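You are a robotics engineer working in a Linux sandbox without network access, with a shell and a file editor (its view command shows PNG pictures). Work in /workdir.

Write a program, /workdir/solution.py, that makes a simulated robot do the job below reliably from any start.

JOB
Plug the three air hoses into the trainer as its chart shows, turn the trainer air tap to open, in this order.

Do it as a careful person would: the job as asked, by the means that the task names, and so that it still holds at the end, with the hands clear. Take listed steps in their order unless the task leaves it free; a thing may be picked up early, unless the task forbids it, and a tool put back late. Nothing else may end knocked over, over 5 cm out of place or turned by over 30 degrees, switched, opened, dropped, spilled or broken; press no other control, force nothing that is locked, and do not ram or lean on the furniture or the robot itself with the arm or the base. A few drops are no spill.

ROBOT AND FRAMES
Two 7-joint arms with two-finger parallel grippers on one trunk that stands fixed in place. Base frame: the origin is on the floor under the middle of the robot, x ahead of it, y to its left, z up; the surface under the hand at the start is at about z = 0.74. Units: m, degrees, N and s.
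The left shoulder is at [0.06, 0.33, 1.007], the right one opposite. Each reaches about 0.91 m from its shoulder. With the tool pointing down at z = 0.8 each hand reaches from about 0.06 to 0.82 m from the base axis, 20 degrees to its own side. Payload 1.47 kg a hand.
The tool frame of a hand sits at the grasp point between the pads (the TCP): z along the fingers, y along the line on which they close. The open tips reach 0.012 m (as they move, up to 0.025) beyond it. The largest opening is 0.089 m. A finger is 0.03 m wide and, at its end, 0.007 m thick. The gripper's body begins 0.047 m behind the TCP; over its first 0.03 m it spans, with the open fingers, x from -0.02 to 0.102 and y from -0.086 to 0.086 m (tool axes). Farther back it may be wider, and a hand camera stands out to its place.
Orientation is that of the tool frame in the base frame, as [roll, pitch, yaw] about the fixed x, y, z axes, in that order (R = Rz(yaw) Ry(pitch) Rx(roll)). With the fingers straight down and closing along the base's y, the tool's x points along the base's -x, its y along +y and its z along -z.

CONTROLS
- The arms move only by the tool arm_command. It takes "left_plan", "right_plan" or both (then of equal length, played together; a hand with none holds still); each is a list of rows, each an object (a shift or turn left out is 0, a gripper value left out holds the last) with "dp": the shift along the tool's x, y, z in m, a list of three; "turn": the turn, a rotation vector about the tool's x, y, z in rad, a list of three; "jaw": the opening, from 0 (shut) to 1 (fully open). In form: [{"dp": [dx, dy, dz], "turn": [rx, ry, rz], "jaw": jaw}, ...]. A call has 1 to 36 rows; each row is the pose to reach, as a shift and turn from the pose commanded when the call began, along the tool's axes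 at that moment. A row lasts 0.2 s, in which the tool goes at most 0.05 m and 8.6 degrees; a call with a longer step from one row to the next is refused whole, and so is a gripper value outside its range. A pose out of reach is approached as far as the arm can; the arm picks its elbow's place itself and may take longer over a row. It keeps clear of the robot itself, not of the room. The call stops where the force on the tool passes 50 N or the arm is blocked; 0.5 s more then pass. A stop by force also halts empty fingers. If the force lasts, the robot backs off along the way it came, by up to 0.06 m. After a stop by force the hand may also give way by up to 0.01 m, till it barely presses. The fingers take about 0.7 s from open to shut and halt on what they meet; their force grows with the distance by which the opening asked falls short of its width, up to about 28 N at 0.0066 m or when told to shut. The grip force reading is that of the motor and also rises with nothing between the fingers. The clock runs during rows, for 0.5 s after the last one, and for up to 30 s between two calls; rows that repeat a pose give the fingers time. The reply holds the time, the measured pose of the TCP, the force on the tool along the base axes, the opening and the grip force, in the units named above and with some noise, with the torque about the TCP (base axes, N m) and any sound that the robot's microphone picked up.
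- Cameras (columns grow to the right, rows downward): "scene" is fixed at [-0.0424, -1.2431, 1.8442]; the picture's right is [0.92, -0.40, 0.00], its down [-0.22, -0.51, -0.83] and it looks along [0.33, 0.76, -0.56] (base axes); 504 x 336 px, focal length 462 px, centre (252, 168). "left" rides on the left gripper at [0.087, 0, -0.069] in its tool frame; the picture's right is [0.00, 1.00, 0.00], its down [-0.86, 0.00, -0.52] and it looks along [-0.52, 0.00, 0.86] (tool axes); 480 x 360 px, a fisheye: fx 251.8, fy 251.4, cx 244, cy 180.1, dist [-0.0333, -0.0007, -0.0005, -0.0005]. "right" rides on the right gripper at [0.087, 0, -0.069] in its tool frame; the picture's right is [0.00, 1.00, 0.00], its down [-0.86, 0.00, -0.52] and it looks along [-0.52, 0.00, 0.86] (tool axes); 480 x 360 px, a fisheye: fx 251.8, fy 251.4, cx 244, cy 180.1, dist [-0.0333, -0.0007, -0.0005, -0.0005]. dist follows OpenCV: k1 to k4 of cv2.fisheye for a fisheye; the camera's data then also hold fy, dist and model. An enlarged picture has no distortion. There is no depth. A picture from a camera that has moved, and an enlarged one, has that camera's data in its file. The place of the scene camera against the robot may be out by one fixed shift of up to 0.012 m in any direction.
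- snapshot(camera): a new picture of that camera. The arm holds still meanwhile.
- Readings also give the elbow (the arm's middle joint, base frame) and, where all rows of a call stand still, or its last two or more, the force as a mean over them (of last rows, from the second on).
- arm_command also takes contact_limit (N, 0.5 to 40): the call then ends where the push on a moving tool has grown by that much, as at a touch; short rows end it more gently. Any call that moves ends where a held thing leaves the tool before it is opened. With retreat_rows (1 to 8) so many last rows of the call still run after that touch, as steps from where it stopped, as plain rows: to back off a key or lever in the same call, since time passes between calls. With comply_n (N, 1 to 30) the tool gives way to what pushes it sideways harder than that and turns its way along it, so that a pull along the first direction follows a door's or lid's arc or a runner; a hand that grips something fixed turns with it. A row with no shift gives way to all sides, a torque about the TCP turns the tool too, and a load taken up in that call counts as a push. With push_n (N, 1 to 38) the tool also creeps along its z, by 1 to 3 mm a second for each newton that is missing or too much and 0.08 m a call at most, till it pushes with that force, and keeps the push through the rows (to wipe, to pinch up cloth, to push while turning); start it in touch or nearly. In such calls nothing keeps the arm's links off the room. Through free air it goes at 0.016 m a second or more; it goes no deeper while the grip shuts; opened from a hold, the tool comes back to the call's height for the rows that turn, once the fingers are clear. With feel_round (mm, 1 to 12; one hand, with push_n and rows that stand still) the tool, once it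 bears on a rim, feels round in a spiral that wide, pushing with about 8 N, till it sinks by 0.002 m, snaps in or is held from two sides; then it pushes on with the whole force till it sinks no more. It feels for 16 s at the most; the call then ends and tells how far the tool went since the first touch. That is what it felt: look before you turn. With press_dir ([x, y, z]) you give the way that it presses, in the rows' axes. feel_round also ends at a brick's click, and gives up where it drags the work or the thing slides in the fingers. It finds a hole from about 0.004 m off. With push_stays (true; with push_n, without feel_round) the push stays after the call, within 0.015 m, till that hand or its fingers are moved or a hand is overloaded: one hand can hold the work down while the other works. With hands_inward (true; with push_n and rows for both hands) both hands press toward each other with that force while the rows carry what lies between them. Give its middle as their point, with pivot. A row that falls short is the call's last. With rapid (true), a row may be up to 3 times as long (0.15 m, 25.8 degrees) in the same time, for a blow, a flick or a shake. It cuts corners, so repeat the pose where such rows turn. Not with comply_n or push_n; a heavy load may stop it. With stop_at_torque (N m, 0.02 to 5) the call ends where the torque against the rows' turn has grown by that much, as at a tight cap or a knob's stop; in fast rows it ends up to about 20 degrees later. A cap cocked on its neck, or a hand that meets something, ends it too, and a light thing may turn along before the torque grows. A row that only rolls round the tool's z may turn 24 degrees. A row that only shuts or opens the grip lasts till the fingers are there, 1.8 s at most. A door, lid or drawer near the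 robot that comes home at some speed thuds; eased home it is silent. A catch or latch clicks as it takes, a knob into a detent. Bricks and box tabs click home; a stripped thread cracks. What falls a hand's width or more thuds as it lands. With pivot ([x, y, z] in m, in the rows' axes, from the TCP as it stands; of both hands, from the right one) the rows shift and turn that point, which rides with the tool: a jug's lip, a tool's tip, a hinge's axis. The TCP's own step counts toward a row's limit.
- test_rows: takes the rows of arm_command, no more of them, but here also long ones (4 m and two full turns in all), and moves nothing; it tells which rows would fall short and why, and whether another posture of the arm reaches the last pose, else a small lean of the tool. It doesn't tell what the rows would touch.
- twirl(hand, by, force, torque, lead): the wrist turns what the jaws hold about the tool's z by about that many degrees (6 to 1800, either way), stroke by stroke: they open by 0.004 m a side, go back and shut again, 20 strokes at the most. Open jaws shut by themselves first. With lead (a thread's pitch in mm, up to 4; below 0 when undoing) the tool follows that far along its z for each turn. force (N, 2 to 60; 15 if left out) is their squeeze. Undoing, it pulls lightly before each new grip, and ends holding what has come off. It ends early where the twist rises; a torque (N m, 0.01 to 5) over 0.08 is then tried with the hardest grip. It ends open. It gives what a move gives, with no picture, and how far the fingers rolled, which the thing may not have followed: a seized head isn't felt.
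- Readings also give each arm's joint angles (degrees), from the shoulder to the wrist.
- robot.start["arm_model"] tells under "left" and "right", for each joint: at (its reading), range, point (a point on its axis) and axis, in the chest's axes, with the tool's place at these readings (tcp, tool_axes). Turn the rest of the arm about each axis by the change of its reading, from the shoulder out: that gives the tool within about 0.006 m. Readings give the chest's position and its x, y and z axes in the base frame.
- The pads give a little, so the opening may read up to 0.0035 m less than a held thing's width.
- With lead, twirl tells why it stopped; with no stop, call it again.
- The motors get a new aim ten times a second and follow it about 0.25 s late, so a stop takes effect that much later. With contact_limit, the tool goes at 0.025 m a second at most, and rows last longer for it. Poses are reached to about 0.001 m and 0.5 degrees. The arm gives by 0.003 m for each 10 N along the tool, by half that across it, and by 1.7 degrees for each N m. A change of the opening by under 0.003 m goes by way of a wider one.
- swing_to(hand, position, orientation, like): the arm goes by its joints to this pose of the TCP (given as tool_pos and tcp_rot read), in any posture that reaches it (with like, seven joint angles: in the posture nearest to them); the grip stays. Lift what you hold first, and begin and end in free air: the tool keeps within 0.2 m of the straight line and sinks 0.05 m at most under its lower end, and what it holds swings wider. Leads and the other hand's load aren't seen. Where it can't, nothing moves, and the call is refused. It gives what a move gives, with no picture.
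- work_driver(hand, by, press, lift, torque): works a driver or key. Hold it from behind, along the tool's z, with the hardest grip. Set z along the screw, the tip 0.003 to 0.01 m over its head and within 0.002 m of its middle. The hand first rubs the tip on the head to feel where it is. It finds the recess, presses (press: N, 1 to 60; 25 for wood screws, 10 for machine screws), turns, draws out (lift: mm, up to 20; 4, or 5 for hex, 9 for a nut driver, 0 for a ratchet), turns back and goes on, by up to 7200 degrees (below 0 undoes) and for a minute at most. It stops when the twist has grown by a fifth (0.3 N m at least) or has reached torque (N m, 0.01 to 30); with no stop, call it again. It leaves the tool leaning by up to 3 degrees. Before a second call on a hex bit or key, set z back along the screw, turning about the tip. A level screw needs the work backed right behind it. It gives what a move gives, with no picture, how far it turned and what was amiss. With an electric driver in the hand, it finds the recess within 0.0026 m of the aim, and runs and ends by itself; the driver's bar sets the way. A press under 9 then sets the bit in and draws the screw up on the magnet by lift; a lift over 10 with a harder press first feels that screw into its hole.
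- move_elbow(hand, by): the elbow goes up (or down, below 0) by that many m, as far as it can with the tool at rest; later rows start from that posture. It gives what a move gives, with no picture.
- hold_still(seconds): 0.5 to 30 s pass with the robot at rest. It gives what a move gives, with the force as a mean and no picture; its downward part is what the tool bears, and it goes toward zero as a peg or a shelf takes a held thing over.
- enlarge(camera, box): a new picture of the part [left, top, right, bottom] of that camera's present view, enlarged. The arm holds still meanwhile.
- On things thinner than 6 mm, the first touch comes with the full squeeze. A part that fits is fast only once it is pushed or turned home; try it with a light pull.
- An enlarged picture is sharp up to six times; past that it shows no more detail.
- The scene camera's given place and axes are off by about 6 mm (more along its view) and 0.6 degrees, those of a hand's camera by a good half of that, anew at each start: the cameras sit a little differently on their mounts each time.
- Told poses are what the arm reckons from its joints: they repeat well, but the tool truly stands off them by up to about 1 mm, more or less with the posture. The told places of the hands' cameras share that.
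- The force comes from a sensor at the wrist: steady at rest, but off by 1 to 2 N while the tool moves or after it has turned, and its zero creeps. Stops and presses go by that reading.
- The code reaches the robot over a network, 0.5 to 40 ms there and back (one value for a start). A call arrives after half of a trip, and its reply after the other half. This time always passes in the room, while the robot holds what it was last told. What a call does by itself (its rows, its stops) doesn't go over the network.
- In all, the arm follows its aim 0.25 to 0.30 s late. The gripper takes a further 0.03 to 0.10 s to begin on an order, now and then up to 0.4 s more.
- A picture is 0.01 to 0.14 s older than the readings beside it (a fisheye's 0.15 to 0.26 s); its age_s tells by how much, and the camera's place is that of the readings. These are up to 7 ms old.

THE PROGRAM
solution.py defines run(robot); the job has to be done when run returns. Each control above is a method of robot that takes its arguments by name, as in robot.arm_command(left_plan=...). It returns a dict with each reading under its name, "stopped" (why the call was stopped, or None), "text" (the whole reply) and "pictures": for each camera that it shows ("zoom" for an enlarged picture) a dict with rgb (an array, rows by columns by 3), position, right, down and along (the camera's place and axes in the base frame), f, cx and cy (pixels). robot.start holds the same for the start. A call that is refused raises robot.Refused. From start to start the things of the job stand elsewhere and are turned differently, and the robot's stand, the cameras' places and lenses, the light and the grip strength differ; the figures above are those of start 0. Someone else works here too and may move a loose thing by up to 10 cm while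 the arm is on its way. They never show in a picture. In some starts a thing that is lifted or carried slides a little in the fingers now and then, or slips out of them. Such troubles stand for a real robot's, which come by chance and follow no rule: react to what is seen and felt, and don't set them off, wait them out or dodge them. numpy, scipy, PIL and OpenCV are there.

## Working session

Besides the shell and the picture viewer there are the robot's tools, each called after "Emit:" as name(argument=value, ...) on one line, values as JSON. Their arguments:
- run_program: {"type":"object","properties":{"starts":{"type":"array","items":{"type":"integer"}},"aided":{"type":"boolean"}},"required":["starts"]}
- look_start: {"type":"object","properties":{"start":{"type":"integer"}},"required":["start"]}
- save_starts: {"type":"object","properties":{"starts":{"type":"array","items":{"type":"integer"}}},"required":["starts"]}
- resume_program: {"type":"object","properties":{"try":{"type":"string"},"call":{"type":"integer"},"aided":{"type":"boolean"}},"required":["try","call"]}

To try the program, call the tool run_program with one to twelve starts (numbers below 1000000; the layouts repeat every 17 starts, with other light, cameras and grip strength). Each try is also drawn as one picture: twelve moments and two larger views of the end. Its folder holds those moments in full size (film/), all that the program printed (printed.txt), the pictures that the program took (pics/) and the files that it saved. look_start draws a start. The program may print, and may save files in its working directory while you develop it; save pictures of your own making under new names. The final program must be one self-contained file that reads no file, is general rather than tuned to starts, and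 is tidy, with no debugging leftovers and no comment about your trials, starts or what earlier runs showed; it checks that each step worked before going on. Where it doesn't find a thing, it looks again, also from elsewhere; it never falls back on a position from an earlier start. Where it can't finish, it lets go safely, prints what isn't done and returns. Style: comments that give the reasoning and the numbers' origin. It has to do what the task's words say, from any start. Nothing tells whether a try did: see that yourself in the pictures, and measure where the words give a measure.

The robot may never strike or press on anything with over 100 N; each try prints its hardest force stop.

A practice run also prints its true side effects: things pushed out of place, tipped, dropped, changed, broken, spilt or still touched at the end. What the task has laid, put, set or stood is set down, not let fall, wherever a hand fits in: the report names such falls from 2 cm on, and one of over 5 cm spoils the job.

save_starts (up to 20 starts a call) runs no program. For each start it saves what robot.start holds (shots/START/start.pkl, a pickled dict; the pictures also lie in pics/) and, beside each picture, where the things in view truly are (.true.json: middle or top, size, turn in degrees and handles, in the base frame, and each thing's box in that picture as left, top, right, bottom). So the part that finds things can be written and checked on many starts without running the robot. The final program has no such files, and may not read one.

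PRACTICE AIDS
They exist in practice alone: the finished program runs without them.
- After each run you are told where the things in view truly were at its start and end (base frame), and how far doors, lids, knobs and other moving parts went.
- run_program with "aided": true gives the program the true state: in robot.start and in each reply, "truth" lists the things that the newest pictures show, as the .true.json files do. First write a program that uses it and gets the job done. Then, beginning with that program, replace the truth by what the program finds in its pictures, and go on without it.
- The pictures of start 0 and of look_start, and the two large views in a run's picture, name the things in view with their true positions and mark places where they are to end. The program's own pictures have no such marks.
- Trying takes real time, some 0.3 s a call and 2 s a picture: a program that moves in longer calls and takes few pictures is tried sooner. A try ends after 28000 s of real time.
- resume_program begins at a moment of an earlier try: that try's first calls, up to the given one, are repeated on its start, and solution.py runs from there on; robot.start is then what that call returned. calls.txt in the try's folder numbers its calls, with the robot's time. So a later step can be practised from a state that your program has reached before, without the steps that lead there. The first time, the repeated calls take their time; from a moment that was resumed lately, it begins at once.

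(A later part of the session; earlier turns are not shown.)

Emit:
resume_program(try="031_start313", call=335, aided=true)

```text
start 313: the program ran to its end; ended at 524 s after 5 calls; force stops 0; side effects: none; picture: runs/032_start313/film.png
truly, at the start (base frame, m): blue air hose middle [0.328, 0.03, 0.743]; blue hose plug middle [0.319, 0.269, 0.747], turned -1.0 degrees; blue hose plug middle [0.316, -0.207, 0.747], turned -9.0 degrees; red air hose middle [0.375, 0.108, 0.743]; red hose plug middle [0.345, 0.345, 0.747], turned 7.0 degrees; red hose plug middle [0.402, -0.13, 0.747], turned 7.0 degrees; yellow air hose middle [0.313, -0.043, 0.744]; yellow hose plug middle [0.273, 0.19, 0.747], turned 7.0 degrees; yellow hose plug middle [0.356, -0.275, 0.747], turned 2.0 degrees; trainer air tap middle [0.476, 0.275, 0.828], turned to -0.0 degrees (shut 0.0, open 90.0)
truly, at the end (base frame, m): blue air hose middle [0.302, 0.158, 0.759]; blue hose plug middle [0.424, 0.238, 0.782], turned -89.0 degrees; blue hose plug middle [0.424, 0.07, 0.783], turned 91.0 degrees; red air hose middle [0.31, 0.008, 0.756]; red hose plug middle [0.424, 0.125, 0.782], turned -90.0 degrees; red hose plug middle [0.424, -0.085, 0.782], turned 90.0 degrees; yellow air hose middle [0.305, -0.076, 0.76]; yellow hose plug middle [0.424, 0.015, 0.782], turned -90.0 degrees; yellow hose plug middle [0.424, -0.185, 0.782], turned 90.0 degrees; trainer air tap middle [0.476, 0.275, 0.828], turned to 89.9 degrees (shut 0.0, open 90.0); gauge needle middle [0.431, 0.29, 0.783], turned to 242.6 degrees (shut 0.0, open 243.0); red valve middle [0.387, -0.608, 0.771], turned -90.0 degrees; blue valve middle [0.283, -0.608, 0.771], turned -90.0 degrees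; blanking block middle [0.387, -0.658, 0.761], turned -90.0 degrees; blue valve middle [0.283, -0.658, 0.771], turned -90.0 degrees; valve board middle [0.335, -0.658, 0.744], turned -90.0 degrees
truly, parts that move: trainer air tap turns from 0 (shut) to 90 (open) degrees: -0 at the start, -0 to 89.9 on the way, 89.9 at the end; gauge needle turns from 0 (shut) to 243 (open) degrees: 242.6 at the start, 242.6 to 242.6 on the way, 242.6 at the end
[{'name': 'gauge needle', 'centre': [0.431, 0.29, 0.783], 'moves': 'turns', 'axis': [1.0, 0.0, 0.0], 'pivot': [0.431, 0.295, 0.786], 'now': 242.6, 'shut_open': [0.0, 243.0]}]
```

```bash
cd /workdir && cp final_031.py solution.py && md5sum solution.py && ls runs/032_start313
```

```text
998b627fb61a702139f726822b9b8fcb  solution.py
calls.txt
film
film.png
gauge.png
pics
printed.txt
solution.py
```

View /workdir/runs/032_start313/gauge.png

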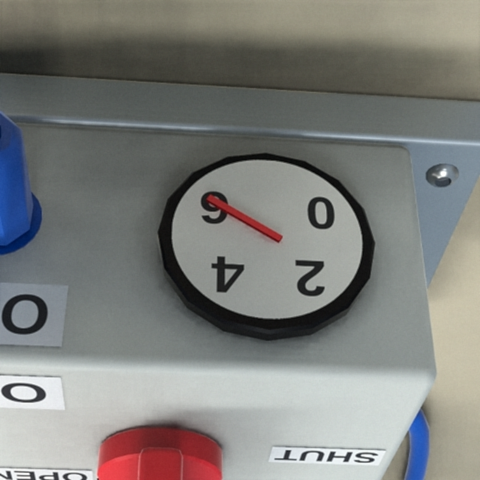

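Emit:
run_program(starts=[318,319,320,321,322,5011,20417,77003,123456,400021,654321,999983])

```text
start 318: the program ran to its end; ended at 582 s after 355 calls; force stops 0; side effects: none; picture: runs/033_start318/film.png
truly, at the start (base frame, m): blue air hose middle [0.565, 0.174, 0.743]; blue hose plug middle [0.569, 0.413, 0.747], turned -1.0 degrees; blue hose plug middle [0.559, -0.065, 0.747], turned -1.0 degrees; red air hose middle [0.515, 0.055, 0.743]; red hose plug middle [0.539, 0.293, 0.747], turned -6.0 degrees; red hose plug middle [0.488, -0.182, 0.747], turned -6.0 degrees; yellow air hose middle [0.46, -0.076, 0.743]; yellow hose plug middle [0.434, 0.161, 0.747], turned 6.0 degrees; yellow hose plug middle [0.483, -0.314, 0.747], turned 6.0 degrees; trainer air tap middle [0.626, 0.225, 0.828], turned to -0.0 degrees (shut 0.0, open 90.0)
truly, at the end (base frame, m): blue air hose middle [0.536, 0.066, 0.757]; blue hose plug middle [0.574, 0.188, 0.782], turned -90.0 degrees; blue hose plug middle [0.574, 0.02, 0.782], turned 91.0 degrees; red air hose middle [0.512, -0.045, 0.758]; red hose plug middle [0.574, 0.075, 0.782], turned -90.0 degrees; red hose plug middle [0.574, -0.135, 0.783], turned 91.0 degrees; yellow air hose middle [0.454, -0.133, 0.76]; yellow hose plug middle [0.574, -0.035, 0.782], turned -90.0 degrees; yellow hose plug middle [0.574, -0.235, 0.783], turned 91.0 degrees; trainer air tap middle [0.626, 0.225, 0.828], turned to 90.0 degrees (shut 0.0, open 90.0); blue valve middle [0.433, -0.658, 0.771], turned -90.0 degrees; order parts tray middle [0.318, 0.76, 0.904], turned -90.0 degrees; red valve middle [0.537, -0.658, 0.771], turned -90.0 degrees; blue valve middle [0.433, -0.708, 0.771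], turned -90.0 degrees
truly, parts that move: trainer air tap turns from 0 (shut) to 90 (open) degrees: -0 at the start, -0 to 90 on the way, 90 at the end; gauge needle turns from 0 (shut) to 243 (open) degrees: -0 at the start, -0 to -0 on the way, -0 at the end

start 319: the program ran to its end; ended at 697 s after 452 calls; force stops 0; side effects: none; picture: runs/033_start319/film.png
truly, at the start (base frame, m): blue air hose middle [0.481, 0.144, 0.743]; blue hose plug middle [0.493, 0.382, 0.747], turned -1.0 degrees; blue hose plug middle [0.428, -0.086, 0.747], turned -21.0 degrees; red air hose middle [0.533, 0.035, 0.745]; red hose plug middle [0.55, 0.273, 0.747], turned -3.0 degrees; red hose plug middle [0.47, -0.191, 0.747], turned -29.0 degrees; yellow air hose middle [0.493, -0.126, 0.743]; yellow hose plug middle [0.496, 0.11, 0.747], turned 6.0 degrees; yellow hose plug middle [0.483, -0.364, 0.747], turned -1.0 degrees; trainer air tap middle [0.626, 0.225, 0.828], turned to -0.0 degrees (shut 0.0, open 90.0)
truly, at the end (base frame, m): blue air hose middle [0.495, 0.053, 0.76]; blue hose plug middle [0.574, 0.188, 0.782], turned -90.0 degrees; blue hose plug middle [0.574, 0.02, 0.782], turned 90.0 degrees; red air hose middle [0.477, -0.016, 0.757]; red hose plug middle [0.574, 0.075, 0.783], turned -91.0 degrees; red hose plug middle [0.574, -0.135, 0.782], turned 92.0 degrees; yellow air hose middle [0.455, -0.133, 0.759]; yellow hose plug middle [0.574, -0.035, 0.782], turned -89.0 degrees; yellow hose plug middle [0.574, -0.235, 0.783], turned 91.0 degrees; trainer air tap middle [0.626, 0.225, 0.828], turned to 89.8 degrees (shut 0.0, open 90.0); blue valve middle [0.433, -0.658, 0.771], turned -90.0 degrees; order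 parts tray middle [0.318, 0.76, 0.904], turned -90.0 degrees; red valve middle [0.537, -0.658, 0.771], turned -90.0 degrees; blue valve middle [0.433, -0.708, 0.771], turned -90.0 degrees
truly, parts that move: trainer air tap turns from 0 (shut) to 90 (open) degrees: -0 at the start, -0 to 89.8 on the way, 89.8 at the end; gauge needle turns from 0 (shut) to 243 (open) degrees: -0 at the start, -0 to -0 on the way, -0 at the end
Looking again: the plug has slipped out of the left hand.

start 320: the program ran to its end; ended at 525 s after 336 calls; force stops 0; side effects: none; picture: runs/033_start320/film.png
truly, at the start (base frame, m): blue air hose middle [0.368, 0.02, 0.743]; blue hose plug middle [0.378, 0.259, 0.747], turned -3.0 degrees; blue hose plug middle [0.355, -0.219, 0.747], turned -3.0 degrees; red air hose middle [0.43, 0.137, 0.743]; red hose plug middle [0.422, 0.375, 0.747], turned 1.0 degrees; red hose plug middle [0.432, -0.1, 0.747], turned -6.0 degrees; yellow air hose middle [0.432, -0.026, 0.744]; yellow hose plug middle [0.449, 0.208, 0.747], turned 7.0 degrees; yellow hose plug middle [0.4, -0.262, 0.747], turned -1.0 degrees; trainer air tap middle [0.526, 0.275, 0.828], turned to -0.0 degrees (shut 0.0, open 90.0)
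truly, at the end (base frame, m): blue air hose middle [0.352, 0.156, 0.76]; blue hose plug middle [0.474, 0.238, 0.782], turned -90.0 degrees; blue hose plug middle [0.474, 0.07, 0.782], turned 91.0 degrees; red air hose middle [0.422, -0.009, 0.76]; red hose plug middle [0.474, 0.125, 0.782], turned -90.0 degrees; red hose plug middle [0.474, -0.085, 0.782], turned 91.0 degrees; yellow air hose middle [0.357, -0.083, 0.758]; yellow hose plug middle [0.474, 0.015, 0.782], turned -90.0 degrees; yellow hose plug middle [0.474, -0.185, 0.782], turned 90.0 degrees; trainer air tap middle [0.526, 0.275, 0.828], turned to 89.6 degrees (shut 0.0, open 90.0); blue valve middle [0.333, -0.608, 0.771], turned -90.0 degrees; red valve middle [0.437, -0.608, 0.771], turned -90.0 degrees; blue valve middle [0.333, -0.658, 0.771], turned -90.0 degrees; blanking block middle [0.437, -0.658, 0.761], turned -90.0 degrees; valve board middle [0.385, -0.658, 0.744], turned -90.0 degrees; red valve middle [0.437, -0.708, 0.771], turned -90.0 degrees
truly, parts that move: trainer air tap turns from 0 (shut) to 90 (open) degrees: -0 at the start, -0 to 89.6 on the way, 89.6 at the end; gauge needle turns from 0 (shut) to 243 (open) degrees: -0 at the start, -0 to -0 on the way, -0 at the end

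start 321: the program ran to its end; ended at 515 s after 335 calls; force stops 0; side effects: none; picture: runs/033_start321/film.png
truly, at the start (base frame, m): blue air hose middle [0.335, 0.189, 0.743]; blue hose plug middle [0.299, 0.426, 0.747], turned 8.0 degrees; blue hose plug middle [0.369, -0.047, 0.747], turned 8.0 degrees; red air hose middle [0.408, 0.155, 0.743]; red hose plug middle [0.389, 0.393, 0.747], turned 3.0 degrees; red hose plug middle [0.42, -0.084, 0.747], turned 4.0 degrees; yellow air hose middle [0.384, -0.088, 0.743]; yellow hose plug middle [0.374, 0.149, 0.747], turned 8.0 degrees; yellow hose plug middle [0.373, -0.327, 0.747], turned -3.0 degrees; trainer air tap middle [0.526, 0.275, 0.828], turned to -0.0 degrees (shut 0.0, open 90.0)
truly, at the end (base frame, m): blue air hose middle [0.4, 0.097, 0.766]; blue hose plug middle [0.474, 0.238, 0.782], turned -90.0 degrees; blue hose plug middle [0.474, 0.07, 0.782], turned 91.0 degrees; red air hose middle [0.418, -0.01, 0.761]; red hose plug middle [0.474, 0.125, 0.782], turned -90.0 degrees; red hose plug middle [0.474, -0.085, 0.783], turned 91.0 degrees; yellow air hose middle [0.355, -0.081, 0.758]; yellow hose plug middle [0.474, 0.015, 0.782], turned -90.0 degrees; yellow hose plug middle [0.474, -0.185, 0.782], turned 91.0 degrees; trainer air tap middle [0.526, 0.275, 0.828], turned to 89.5 degrees (shut 0.0, open 90.0); blue valve middle [0.333, -0.608, 0.771], turned -90.0 degrees; red valve middle [0.437, -0.608, 0.771], turned -90.0 degrees; blue valve middle [0.333, -0.658, 0.771], turned -90.0 degrees; blanking block middle [0.437, -0.658, 0.761], turned -90.0 degrees; valve board middle [0.385, -0.658, 0.744], turned -90.0 degrees; red valve middle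 [0.437, -0.708, 0.771], turned -90.0 degrees
truly, parts that move: trainer air tap turns from 0 (shut) to 90 (open) degrees: -0 at the start, -0 to 89.5 on the way, 89.5 at the end; gauge needle turns from 0 (shut) to 243 (open) degrees: -0 at the start, -0 to -0 on the way, -0 at the end

start 322: the program ran to its end; ended at 568 s after 355 calls; force stops 0; side effects: none; picture: runs/033_start322/film.png
truly, at the start (base frame, m): blue air hose middle [0.418, 0.172, 0.743]; blue hose plug middle [0.406, 0.411, 0.747], turned 3.0 degrees; blue hose plug middle [0.428, -0.067, 0.747], turned 3.0 degrees; red air hose middle [0.49, 0.032, 0.743]; red hose plug middle [0.476, 0.271, 0.747], turned 3.0 degrees; red hose plug middle [0.502, -0.207, 0.747], turned 3.0 degrees; yellow air hose middle [0.375, 0.036, 0.743]; yellow hose plug middle [0.352, 0.274, 0.747], turned 5.0 degrees; yellow hose plug middle [0.396, -0.202, 0.747], turned 5.0 degrees; trainer air tap middle [0.576, 0.275, 0.828], turned to -0.0 degrees (shut 0.0, open 90.0)
truly, at the end (base frame, m): blue air hose middle [0.435, 0.108, 0.764]; blue hose plug middle [0.524, 0.238, 0.782], turned -89.0 degrees; blue hose plug middle [0.524, 0.07, 0.782], turned 91.0 degrees; red air hose middle [0.461, -0.004, 0.76]; red hose plug middle [0.524, 0.125, 0.782], turned -90.0 degrees; red hose plug middle [0.524, -0.085, 0.782], turned 90.0 degrees; yellow air hose middle [0.404, -0.084, 0.76]; yellow hose plug middle [0.524, 0.015, 0.782], turned -89.0 degrees; yellow hose plug middle [0.524, -0.185, 0.783], turned 91.0 degrees; trainer air tap middle [0.576, 0.275, 0.828], turned to 89.6 degrees (shut 0.0, open 90.0); blue valve middle [0.383, -0.608, 0.771], turned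 -90.0 degrees; red valve middle [0.487, -0.608, 0.771], turned -90.0 degrees; blue valve middle [0.383, -0.658, 0.771], turned -90.0 degrees; valve board middle [0.435, -0.658, 0.744], turned -90.0 degrees; blanking block middle [0.487, -0.658, 0.761], turned -90.0 degrees
truly, parts that move: trainer air tap turns from 0 (shut) to 90 (open) degrees: -0 at the start, -0 to 89.6 on the way, 89.6 at the end; gauge needle turns from 0 (shut) to 243 (open) degrees: -0 at the start, -0 to -0 on the way, -0 at the end

start 5011: the program ran to its end; ended at 583 s after 374 calls; force stops 0; side effects: none; picture: runs/033_start5011/film.png
truly, at the start (base frame, m): blue air hose middle [0.481, 0.144, 0.743]; blue hose plug middle [0.493, 0.382, 0.747], turned -1.0 degrees; blue hose plug middle [0.428, -0.086, 0.747], turned -21.0 degrees; red air hose middle [0.533, 0.035, 0.745]; red hose plug middle [0.55, 0.273, 0.747], turned -3.0 degrees; red hose plug middle [0.47, -0.191, 0.747], turned -29.0 degrees; yellow air hose middle [0.493, -0.126, 0.743]; yellow hose plug middle [0.496, 0.11, 0.747], turned 6.0 degrees; yellow hose plug middle [0.483, -0.364, 0.747], turned -1.0 degrees; trainer air tap middle [0.626, 0.225, 0.828], turned to -0.0 degrees (shut 0.0, open 90.0)
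truly, at the end (base frame, m): blue air hose middle [0.499, 0.051, 0.759]; blue hose plug middle [0.574, 0.188, 0.782], turned -90.0 degrees; blue hose plug middle [0.574, 0.02, 0.782], turned 91.0 degrees; red air hose middle [0.501, -0.026, 0.761]; red hose plug middle [0.574, 0.075, 0.783], turned -91.0 degrees; red hose plug middle [0.574, -0.135, 0.782], turned 92.0 degrees; yellow air hose middle [0.458, -0.141, 0.758]; yellow hose plug middle [0.574, -0.035, 0.782], turned -90.0 degrees; yellow hose plug middle [0.574, -0.235, 0.783], turned 91.0 degrees; trainer air tap middle [0.626, 0.225, 0.828], turned to 89.9 degrees (shut 0.0, open 90.0); blue valve middle [0.433, -0.658, 0.771], turned -90.0 degrees; order parts tray middle [0.318, 0.76, 0.904], turned -90.0 degrees; red valve middle [0.537, -0.658, 0.771], turned -90.0 degrees; blue valve middle [0.433, -0.708, 0.771], turned -90.0 degrees
truly, parts that move: trainer air tap turns from 0 (shut) to 90 (open) degrees: -0 at the start, -0 to 89.9 on the way, 89.9 at the end; gauge needle turns from 0 (shut) to 243 (open) degrees: -0 at the start, -0 to -0 on the way, -0 at the end

start 20417: the program ran to its end; ended at 556 s after 353 calls; force stops 0; side effects: none; picture: runs/033_start20417/film.png
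truly, at the start (base frame, m): blue air hose middle [0.383, 0.18, 0.743]; blue hose plug middle [0.362, 0.418, 0.747], turned 5.0 degrees; blue hose plug middle [0.401, -0.058, 0.747], turned 5.0 degrees; red air hose middle [0.483, 0.107, 0.743]; red hose plug middle [0.485, 0.346, 0.747], turned -1.0 degrees; red hose plug middle [0.477, -0.132, 0.747], turned -1.0 degrees; yellow air hose middle [0.391, -0.066, 0.743]; yellow hose plug middle [0.35, 0.169, 0.747], turned 10.0 degrees; yellow hose plug middle [0.43, -0.302, 0.747], turned 10.0 degrees; trainer air tap middle [0.576, 0.275, 0.828], turned to -0.0 degrees (shut 0.0, open 90.0)
truly, at the end (base frame, m): blue air hose middle [0.438, 0.098, 0.761]; blue hose plug middle [0.524, 0.238, 0.782], turned -89.0 degrees; blue hose plug middle [0.524, 0.07, 0.782], turned 90.0 degrees; red air hose middle [0.418, 0.026, 0.755]; red hose plug middle [0.524, 0.125, 0.782], turned -90.0 degrees; red hose plug middle [0.524, -0.085, 0.782], turned 91.0 degrees; yellow air hose middle [0.405, -0.079, 0.76]; yellow hose plug middle [0.524, 0.015, 0.782], turned -90.0 degrees; yellow hose plug middle [0.524, -0.185, 0.783], turned 91.0 degrees; trainer air tap middle [0.576, 0.275, 0.828], turned to 90.0 degrees (shut 0.0, open 90.0); blue valve middle [0.383, -0.608, 0.771], turned -90.0 degrees; red valve middle [0.487, -0.608, 0.771], turned -90.0 degrees; blue valve middle [0.383, -0.658, 0.771], turned -90.0 degrees; valve board middle [0.435, -0.658, 0.744], turned -90.0 degrees; blanking block middle [0.487, -0.658, 0.761], turned -90.0 degrees
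truly, parts that move: trainer air tap turns from 0 (shut) to 90 (open) degrees: -0 at the start, -0 to 90 on the way, 90 at the end; gauge needle turns from 0 (shut) to 243 (open) degrees: -0 at the start, -0 to -0 on the way, -0 at the end

start 77003: the program ran to its end; ended at 579 s after 366 calls; force stops 0; side effects: none; picture: runs/033_start77003/film.png
truly, at the start (base frame, m): blue air hose middle [0.362, 0.11, 0.745]; blue hose plug middle [0.361, 0.348, 0.747], turned 1.0 degrees; blue hose plug middle [0.392, -0.125, 0.748], turned 15.0 degrees; red air hose middle [0.383, 0.036, 0.743]; red hose plug middle [0.385, 0.273, 0.747], turned 1.0 degrees; red hose plug middle [0.368, -0.203, 0.747], turned -1.0 degrees; yellow air hose middle [0.33, -0.09, 0.743]; yellow hose plug middle [0.306, 0.148, 0.747], turned 5.0 degrees; yellow hose plug middle [0.351, -0.328, 0.747], turned 5.0 degrees; trainer air tap middle [0.526, 0.225, 0.828], turned to -0.0 degrees (shut 0.0, open 90.0)
truly, at the end (base frame, m): blue air hose middle [0.354, 0.085, 0.762]; blue hose plug middle [0.474, 0.188, 0.782], turned -88.0 degrees; blue hose plug middle [0.474, 0.02, 0.782], turned 90.0 degrees; red air hose middle [0.355, -0.03, 0.76]; red hose plug middle [0.474, 0.075, 0.782], turned -90.0 degrees; red hose plug middle [0.474, -0.135, 0.782], turned 90.0 degrees; yellow air hose middle [0.354, -0.134, 0.76]; yellow hose plug middle [0.474, -0.035, 0.782], turned -90.0 degrees; yellow hose plug middle [0.474, -0.235, 0.782], turned 91.0 degrees; trainer air tap middle [0.526, 0.225, 0.828], turned to 89.7 degrees (shut 0.0, open 90.0); blue valve middle [0.333, -0.658, 0.771], turned -90.0 degrees; red valve middle [0.437, -0.658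, 0.771], turned -90.0 degrees; order parts tray middle [0.218, 0.76, 0.904], turned -90.0 degrees; blue valve middle [0.333, -0.708, 0.771], turned -90.0 degrees; blanking block middle [0.437, -0.708, 0.761], turned -90.0 degrees; valve board middle [0.385, -0.708, 0.744], turned -90.0 degrees
truly, parts that move: trainer air tap turns from 0 (shut) to 90 (open) degrees: -0 at the start, -0 to 89.7 on the way, 89.7 at the end; gauge needle turns from 0 (shut) to 243 (open) degrees: -0 at the start, -0 to -0 on the way, -0 at the end

start 123456: the program ran to its end; ended at 552 s after 357 calls; force stops 0; side effects: none; picture: runs/033_start123456/film.png
truly, at the start (base frame, m): blue air hose middle [0.287, 0.065, 0.743]; blue hose plug middle [0.272, 0.303, 0.747], turned 3.0 degrees; blue hose plug middle [0.299, -0.174, 0.747], turned 3.0 degrees; red air hose middle [0.379, 0.048, 0.743]; red hose plug middle [0.358, 0.286, 0.747], turned 5.0 degrees; red hose plug middle [0.398, -0.19, 0.747], turned 5.0 degrees; yellow air hose middle [0.279, -0.099, 0.743]; yellow hose plug middle [0.259, 0.139, 0.747], turned 5.0 degrees; yellow hose plug middle [0.297, -0.337, 0.747], turned 5.0 degrees; trainer air tap middle [0.476, 0.225, 0.828], turned to -0.0 degrees (shut 0.0, open 90.0)
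truly, at the end (base frame, m): blue air hose middle [0.309, 0.083, 0.757]; blue hose plug middle [0.424, 0.188, 0.782], turned -90.0 degrees; blue hose plug middle [0.424, 0.02, 0.782], turned 91.0 degrees; red air hose middle [0.306, -0.032, 0.758]; red hose plug middle [0.424, 0.075, 0.782], turned -90.0 degrees; red hose plug middle [0.424, -0.135, 0.782], turned 90.0 degrees; yellow air hose middle [0.304, -0.133, 0.761]; yellow hose plug middle [0.424, -0.035, 0.782], turned -90.0 degrees; yellow hose plug middle [0.424, -0.235, 0.783], turned 91.0 degrees; trainer air tap middle [0.476, 0.225, 0.828], turned to 89.6 degrees (shut 0.0, open 90.0); red valve middle [0.387, -0.658, 0.771], turned -90.0 degrees; blue valve middle [0.283, -0.658, 0.771], turned -90.0 degrees; blanking block middle [0.387, -0.708, 0.761], turned -90.0 degrees; blue valve middle [0.283, -0.708, 0.771], turned -90.0 degrees; order parts tray middle [0.168, 0.76, 0.904], turned -90.0 degrees; valve board middle [0.335, -0.708, 0.744], turned -90.0 degrees
truly, parts that move: trainer air tap turns from 0 (shut) to 90 (open) degrees: -0 at the start, -0 to 89.6 on the way, 89.6 at the end; gauge needle turns from 0 (shut) to 243 (open) degrees: -0 at the start, -0 to -0 on the way, -0 at the end

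start 400021: the program ran to its end; ended at 584 s after 359 calls; force stops 0; side effects: none; picture: runs/033_start400021/film.png
truly, at the start (base frame, m): blue air hose middle [0.57, 0.129, 0.743]; blue hose plug middle [0.551, 0.365, 0.747], turned 7.0 degrees; blue hose plug middle [0.6, -0.106, 0.747], turned 6.0 degrees; red air hose middle [0.551, 0.015, 0.745]; red hose plug middle [0.555, 0.245, 0.747], turned 15.0 degrees; red hose plug middle [0.595, -0.206, 0.747], turned 32.0 degrees; yellow air hose middle [0.51, -0.019, 0.743]; yellow hose plug middle [0.487, 0.219, 0.747], turned 5.0 degrees; yellow hose plug middle [0.532, -0.257, 0.747], turned 5.0 degrees; trainer air tap middle [0.676, 0.275, 0.828], turned to -0.0 degrees (shut 0.0, open 90.0)
truly, at the end (base frame, m): blue air hose middle [0.519, 0.12, 0.76]; blue hose plug middle [0.624, 0.238, 0.782], turned -90.0 degrees; blue hose plug middle [0.624, 0.07, 0.782], turned 91.0 degrees; red air hose middle [0.55, 0.006, 0.768]; red hose plug middle [0.624, 0.125, 0.782], turned -88.0 degrees; red hose plug middle [0.624, -0.085, 0.782], turned 88.0 degrees; yellow air hose middle [0.504, -0.086, 0.762]; yellow hose plug middle [0.624, 0.015, 0.783], turned -89.0 degrees; yellow hose plug middle [0.624, -0.185, 0.782], turned 92.0 degrees; trainer air tap middle [0.676, 0.275, 0.828], turned to 89.9 degrees (shut 0.0, open 90.0); blue valve middle [0.483, -0.608, 0.771], turned -90.0 degrees; blue valve middle [0.483, -0.658, 0.771], turned -90.0 degrees; red valve middle [0.587, -0.608, 0.771], turned -90.0 degrees; valve board middle [0.535, -0.658, 0.744], turned -90.0 degrees
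truly, parts that move: trainer air tap turns from 0 (shut) to 90 (open) degrees: -0 at the start, -0 to 89.9 on the way, 89.9 at the end; gauge needle turns from 0 (shut) to 243 (open) degrees: -0 at the start, -0 to -0 on the way, -0 at the end

start 654321: the program ran to its end; ended at 677 s after 420 calls; force stops 0; side effects: none; picture: runs/033_start654321/film.png
truly, at the start (base frame, m): blue air hose middle [0.335, 0.063, 0.743]; blue hose plug middle [0.343, 0.302, 0.747], turned -2.0 degrees; blue hose plug middle [0.325, -0.176, 0.747], turned -2.0 degrees; red air hose middle [0.396, -0.11, 0.743]; red hose plug middle [0.385, 0.129, 0.747], turned 2.0 degrees; red hose plug middle [0.405, -0.349, 0.747], turned 2.0 degrees; yellow air hose middle [0.292, -0.12, 0.743]; yellow hose plug middle [0.251, 0.116, 0.747], turned 9.0 degrees; yellow hose plug middle [0.329, -0.356, 0.747], turned 9.0 degrees; trainer air tap middle [0.476, 0.125, 0.828], turned to -0.0 degrees (shut 0.0, open 90.0)
truly, at the end (base frame, m): blue air hose middle [0.332, -0.044, 0.763]; blue hose plug middle [0.424, 0.088, 0.782], turned -89.0 degrees; blue hose plug middle [0.424, -0.08, 0.782], turned 91.0 degrees; red air hose middle [0.361, -0.15, 0.76]; red hose plug middle [0.424, -0.025, 0.782], turned -90.0 degrees; red hose plug middle [0.424, -0.235, 0.783], turned 91.0 degrees; yellow air hose middle [0.304, -0.234, 0.761]; yellow hose plug middle [0.424, -0.135, 0.782], turned -89.0 degrees; yellow hose plug middle [0.424, -0.335, 0.783], turned 91.0 degrees; trainer air tap middle [0.476, 0.125, 0.828], turned to 89.4 degrees (shut 0.0, open 90.0); order parts tray middle [0.168, 0.66, 0.904], turned -90.0 degrees
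truly, parts that move: trainer air tap turns from 0 (shut) to 90 (open) degrees: -0 at the start, -0 to 89.4 on the way, 89.4 at the end; gauge needle turns from 0 (shut) to 243 (open) degrees: -0 at the start, -0 to -0 on the way, -0 at the end
Looking again: the plug has slipped out of the left hand.

start 999983: the program ran to its end; ended at 533 s after 334 calls; force stops 0; side effects: none; picture: runs/033_start999983/film.png
truly, at the start (base frame, m): blue air hose middle [0.501, 0.155, 0.744]; blue hose plug middle [0.53, 0.392, 0.747], turned -8.0 degrees; blue hose plug middle [0.472, -0.08, 0.747], turned -9.0 degrees; red air hose middle [0.507, 0.064, 0.744]; red hose plug middle [0.538, 0.3, 0.747], turned -10.0 degrees; red hose plug middle [0.477, -0.172, 0.747], turned -13.0 degrees; yellow air hose middle [0.444, -0.055, 0.743]; yellow hose plug middle [0.448, 0.184, 0.747], turned -1.0 degrees; yellow hose plug middle [0.437, -0.294, 0.747], turned -1.0 degrees; trainer air tap middle [0.626, 0.275, 0.828], turned to -0.0 degrees (shut 0.0, open 90.0)
truly, at the end (base frame, m): blue air hose middle [0.532, 0.126, 0.755]; blue hose plug middle [0.574, 0.238, 0.782], turned -90.0 degrees; blue hose plug middle [0.574, 0.07, 0.782], turned 91.0 degrees; red air hose middle [0.521, -0.008, 0.76]; red hose plug middle [0.574, 0.125, 0.782], turned -90.0 degrees; red hose plug middle [0.574, -0.085, 0.783], turned 91.0 degrees; yellow air hose middle [0.454, -0.084, 0.76]; yellow hose plug middle [0.574, 0.015, 0.782], turned -90.0 degrees; yellow hose plug middle [0.574, -0.185, 0.783], turned 91.0 degrees; trainer air tap middle [0.626, 0.275, 0.828], turned to 89.5 degrees (shut 0.0, open 90.0); blue valve middle [0.433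, -0.608, 0.771], turned -90.0 degrees; blue valve middle [0.433, -0.658, 0.771], turned -90.0 degrees; red valve middle [0.537, -0.608, 0.771], turned -90.0 degrees; valve board middle [0.485, -0.658, 0.744], turned -90.0 degrees; blanking block middle [0.537, -0.658, 0.761], turned -90.0 degrees
truly, parts that move: trainer air tap turns from 0 (shut) to 90 (open) degrees: -0 at the start, -0 to 89.5 on the way, 89.5 at the end; gauge needle turns from 0 (shut) to 243 (open) degrees: -0 at the start, -0 to -0 on the way, -0 at the end
```

View /workdir/runs/033_start654321/film.png

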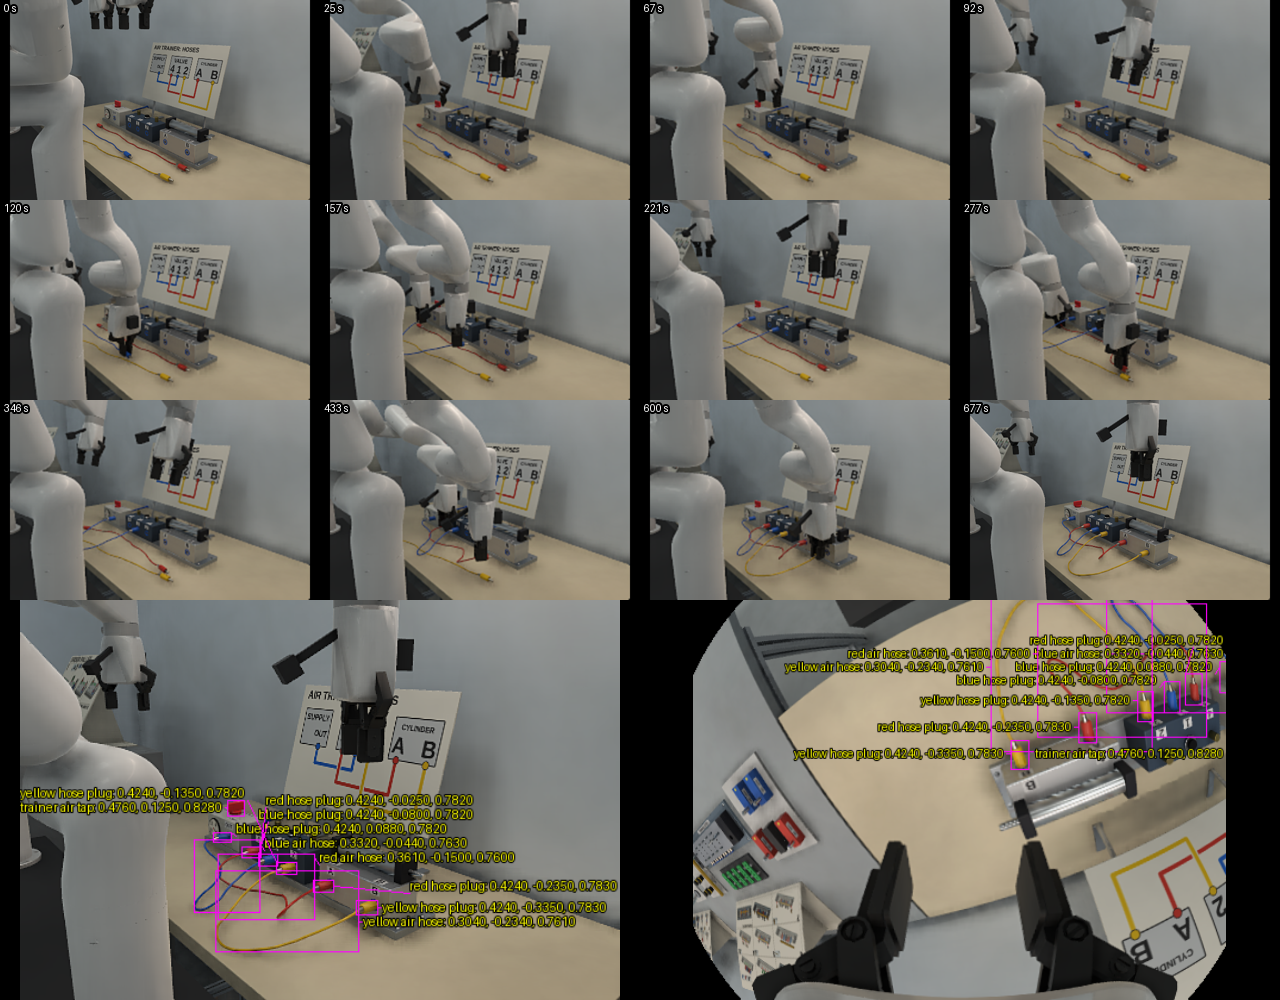

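```bash
cd /workdir && md5sum solution.py runs/031_start306/solution.py runs/033_start999983/solution.py; grep -H . runs/031_*/printed.txt runs/033_*/printed.txt; grep -nE "open\(|imwrite|imread|pickle|truth|np\.(load|save)" solution.py
```

```text
998b627fb61a702139f726822b9b8fcb  solution.py
998b627fb61a702139f726822b9b8fcb  runs/031_start306/solution.py
998b627fb61a702139f726822b9b8fcb  runs/033_start999983/solution.py
runs/031_start307/printed.txt:Looking again: the plug has slipped out of the left hand.
runs/031_start317/printed.txt:Looking again: the plug has slipped out of the left hand.
runs/033_start319/printed.txt:Looking again: the plug has slipped out of the left hand.
runs/033_start654321/printed.txt:Looking again: the plug has slipped out of the left hand.
```

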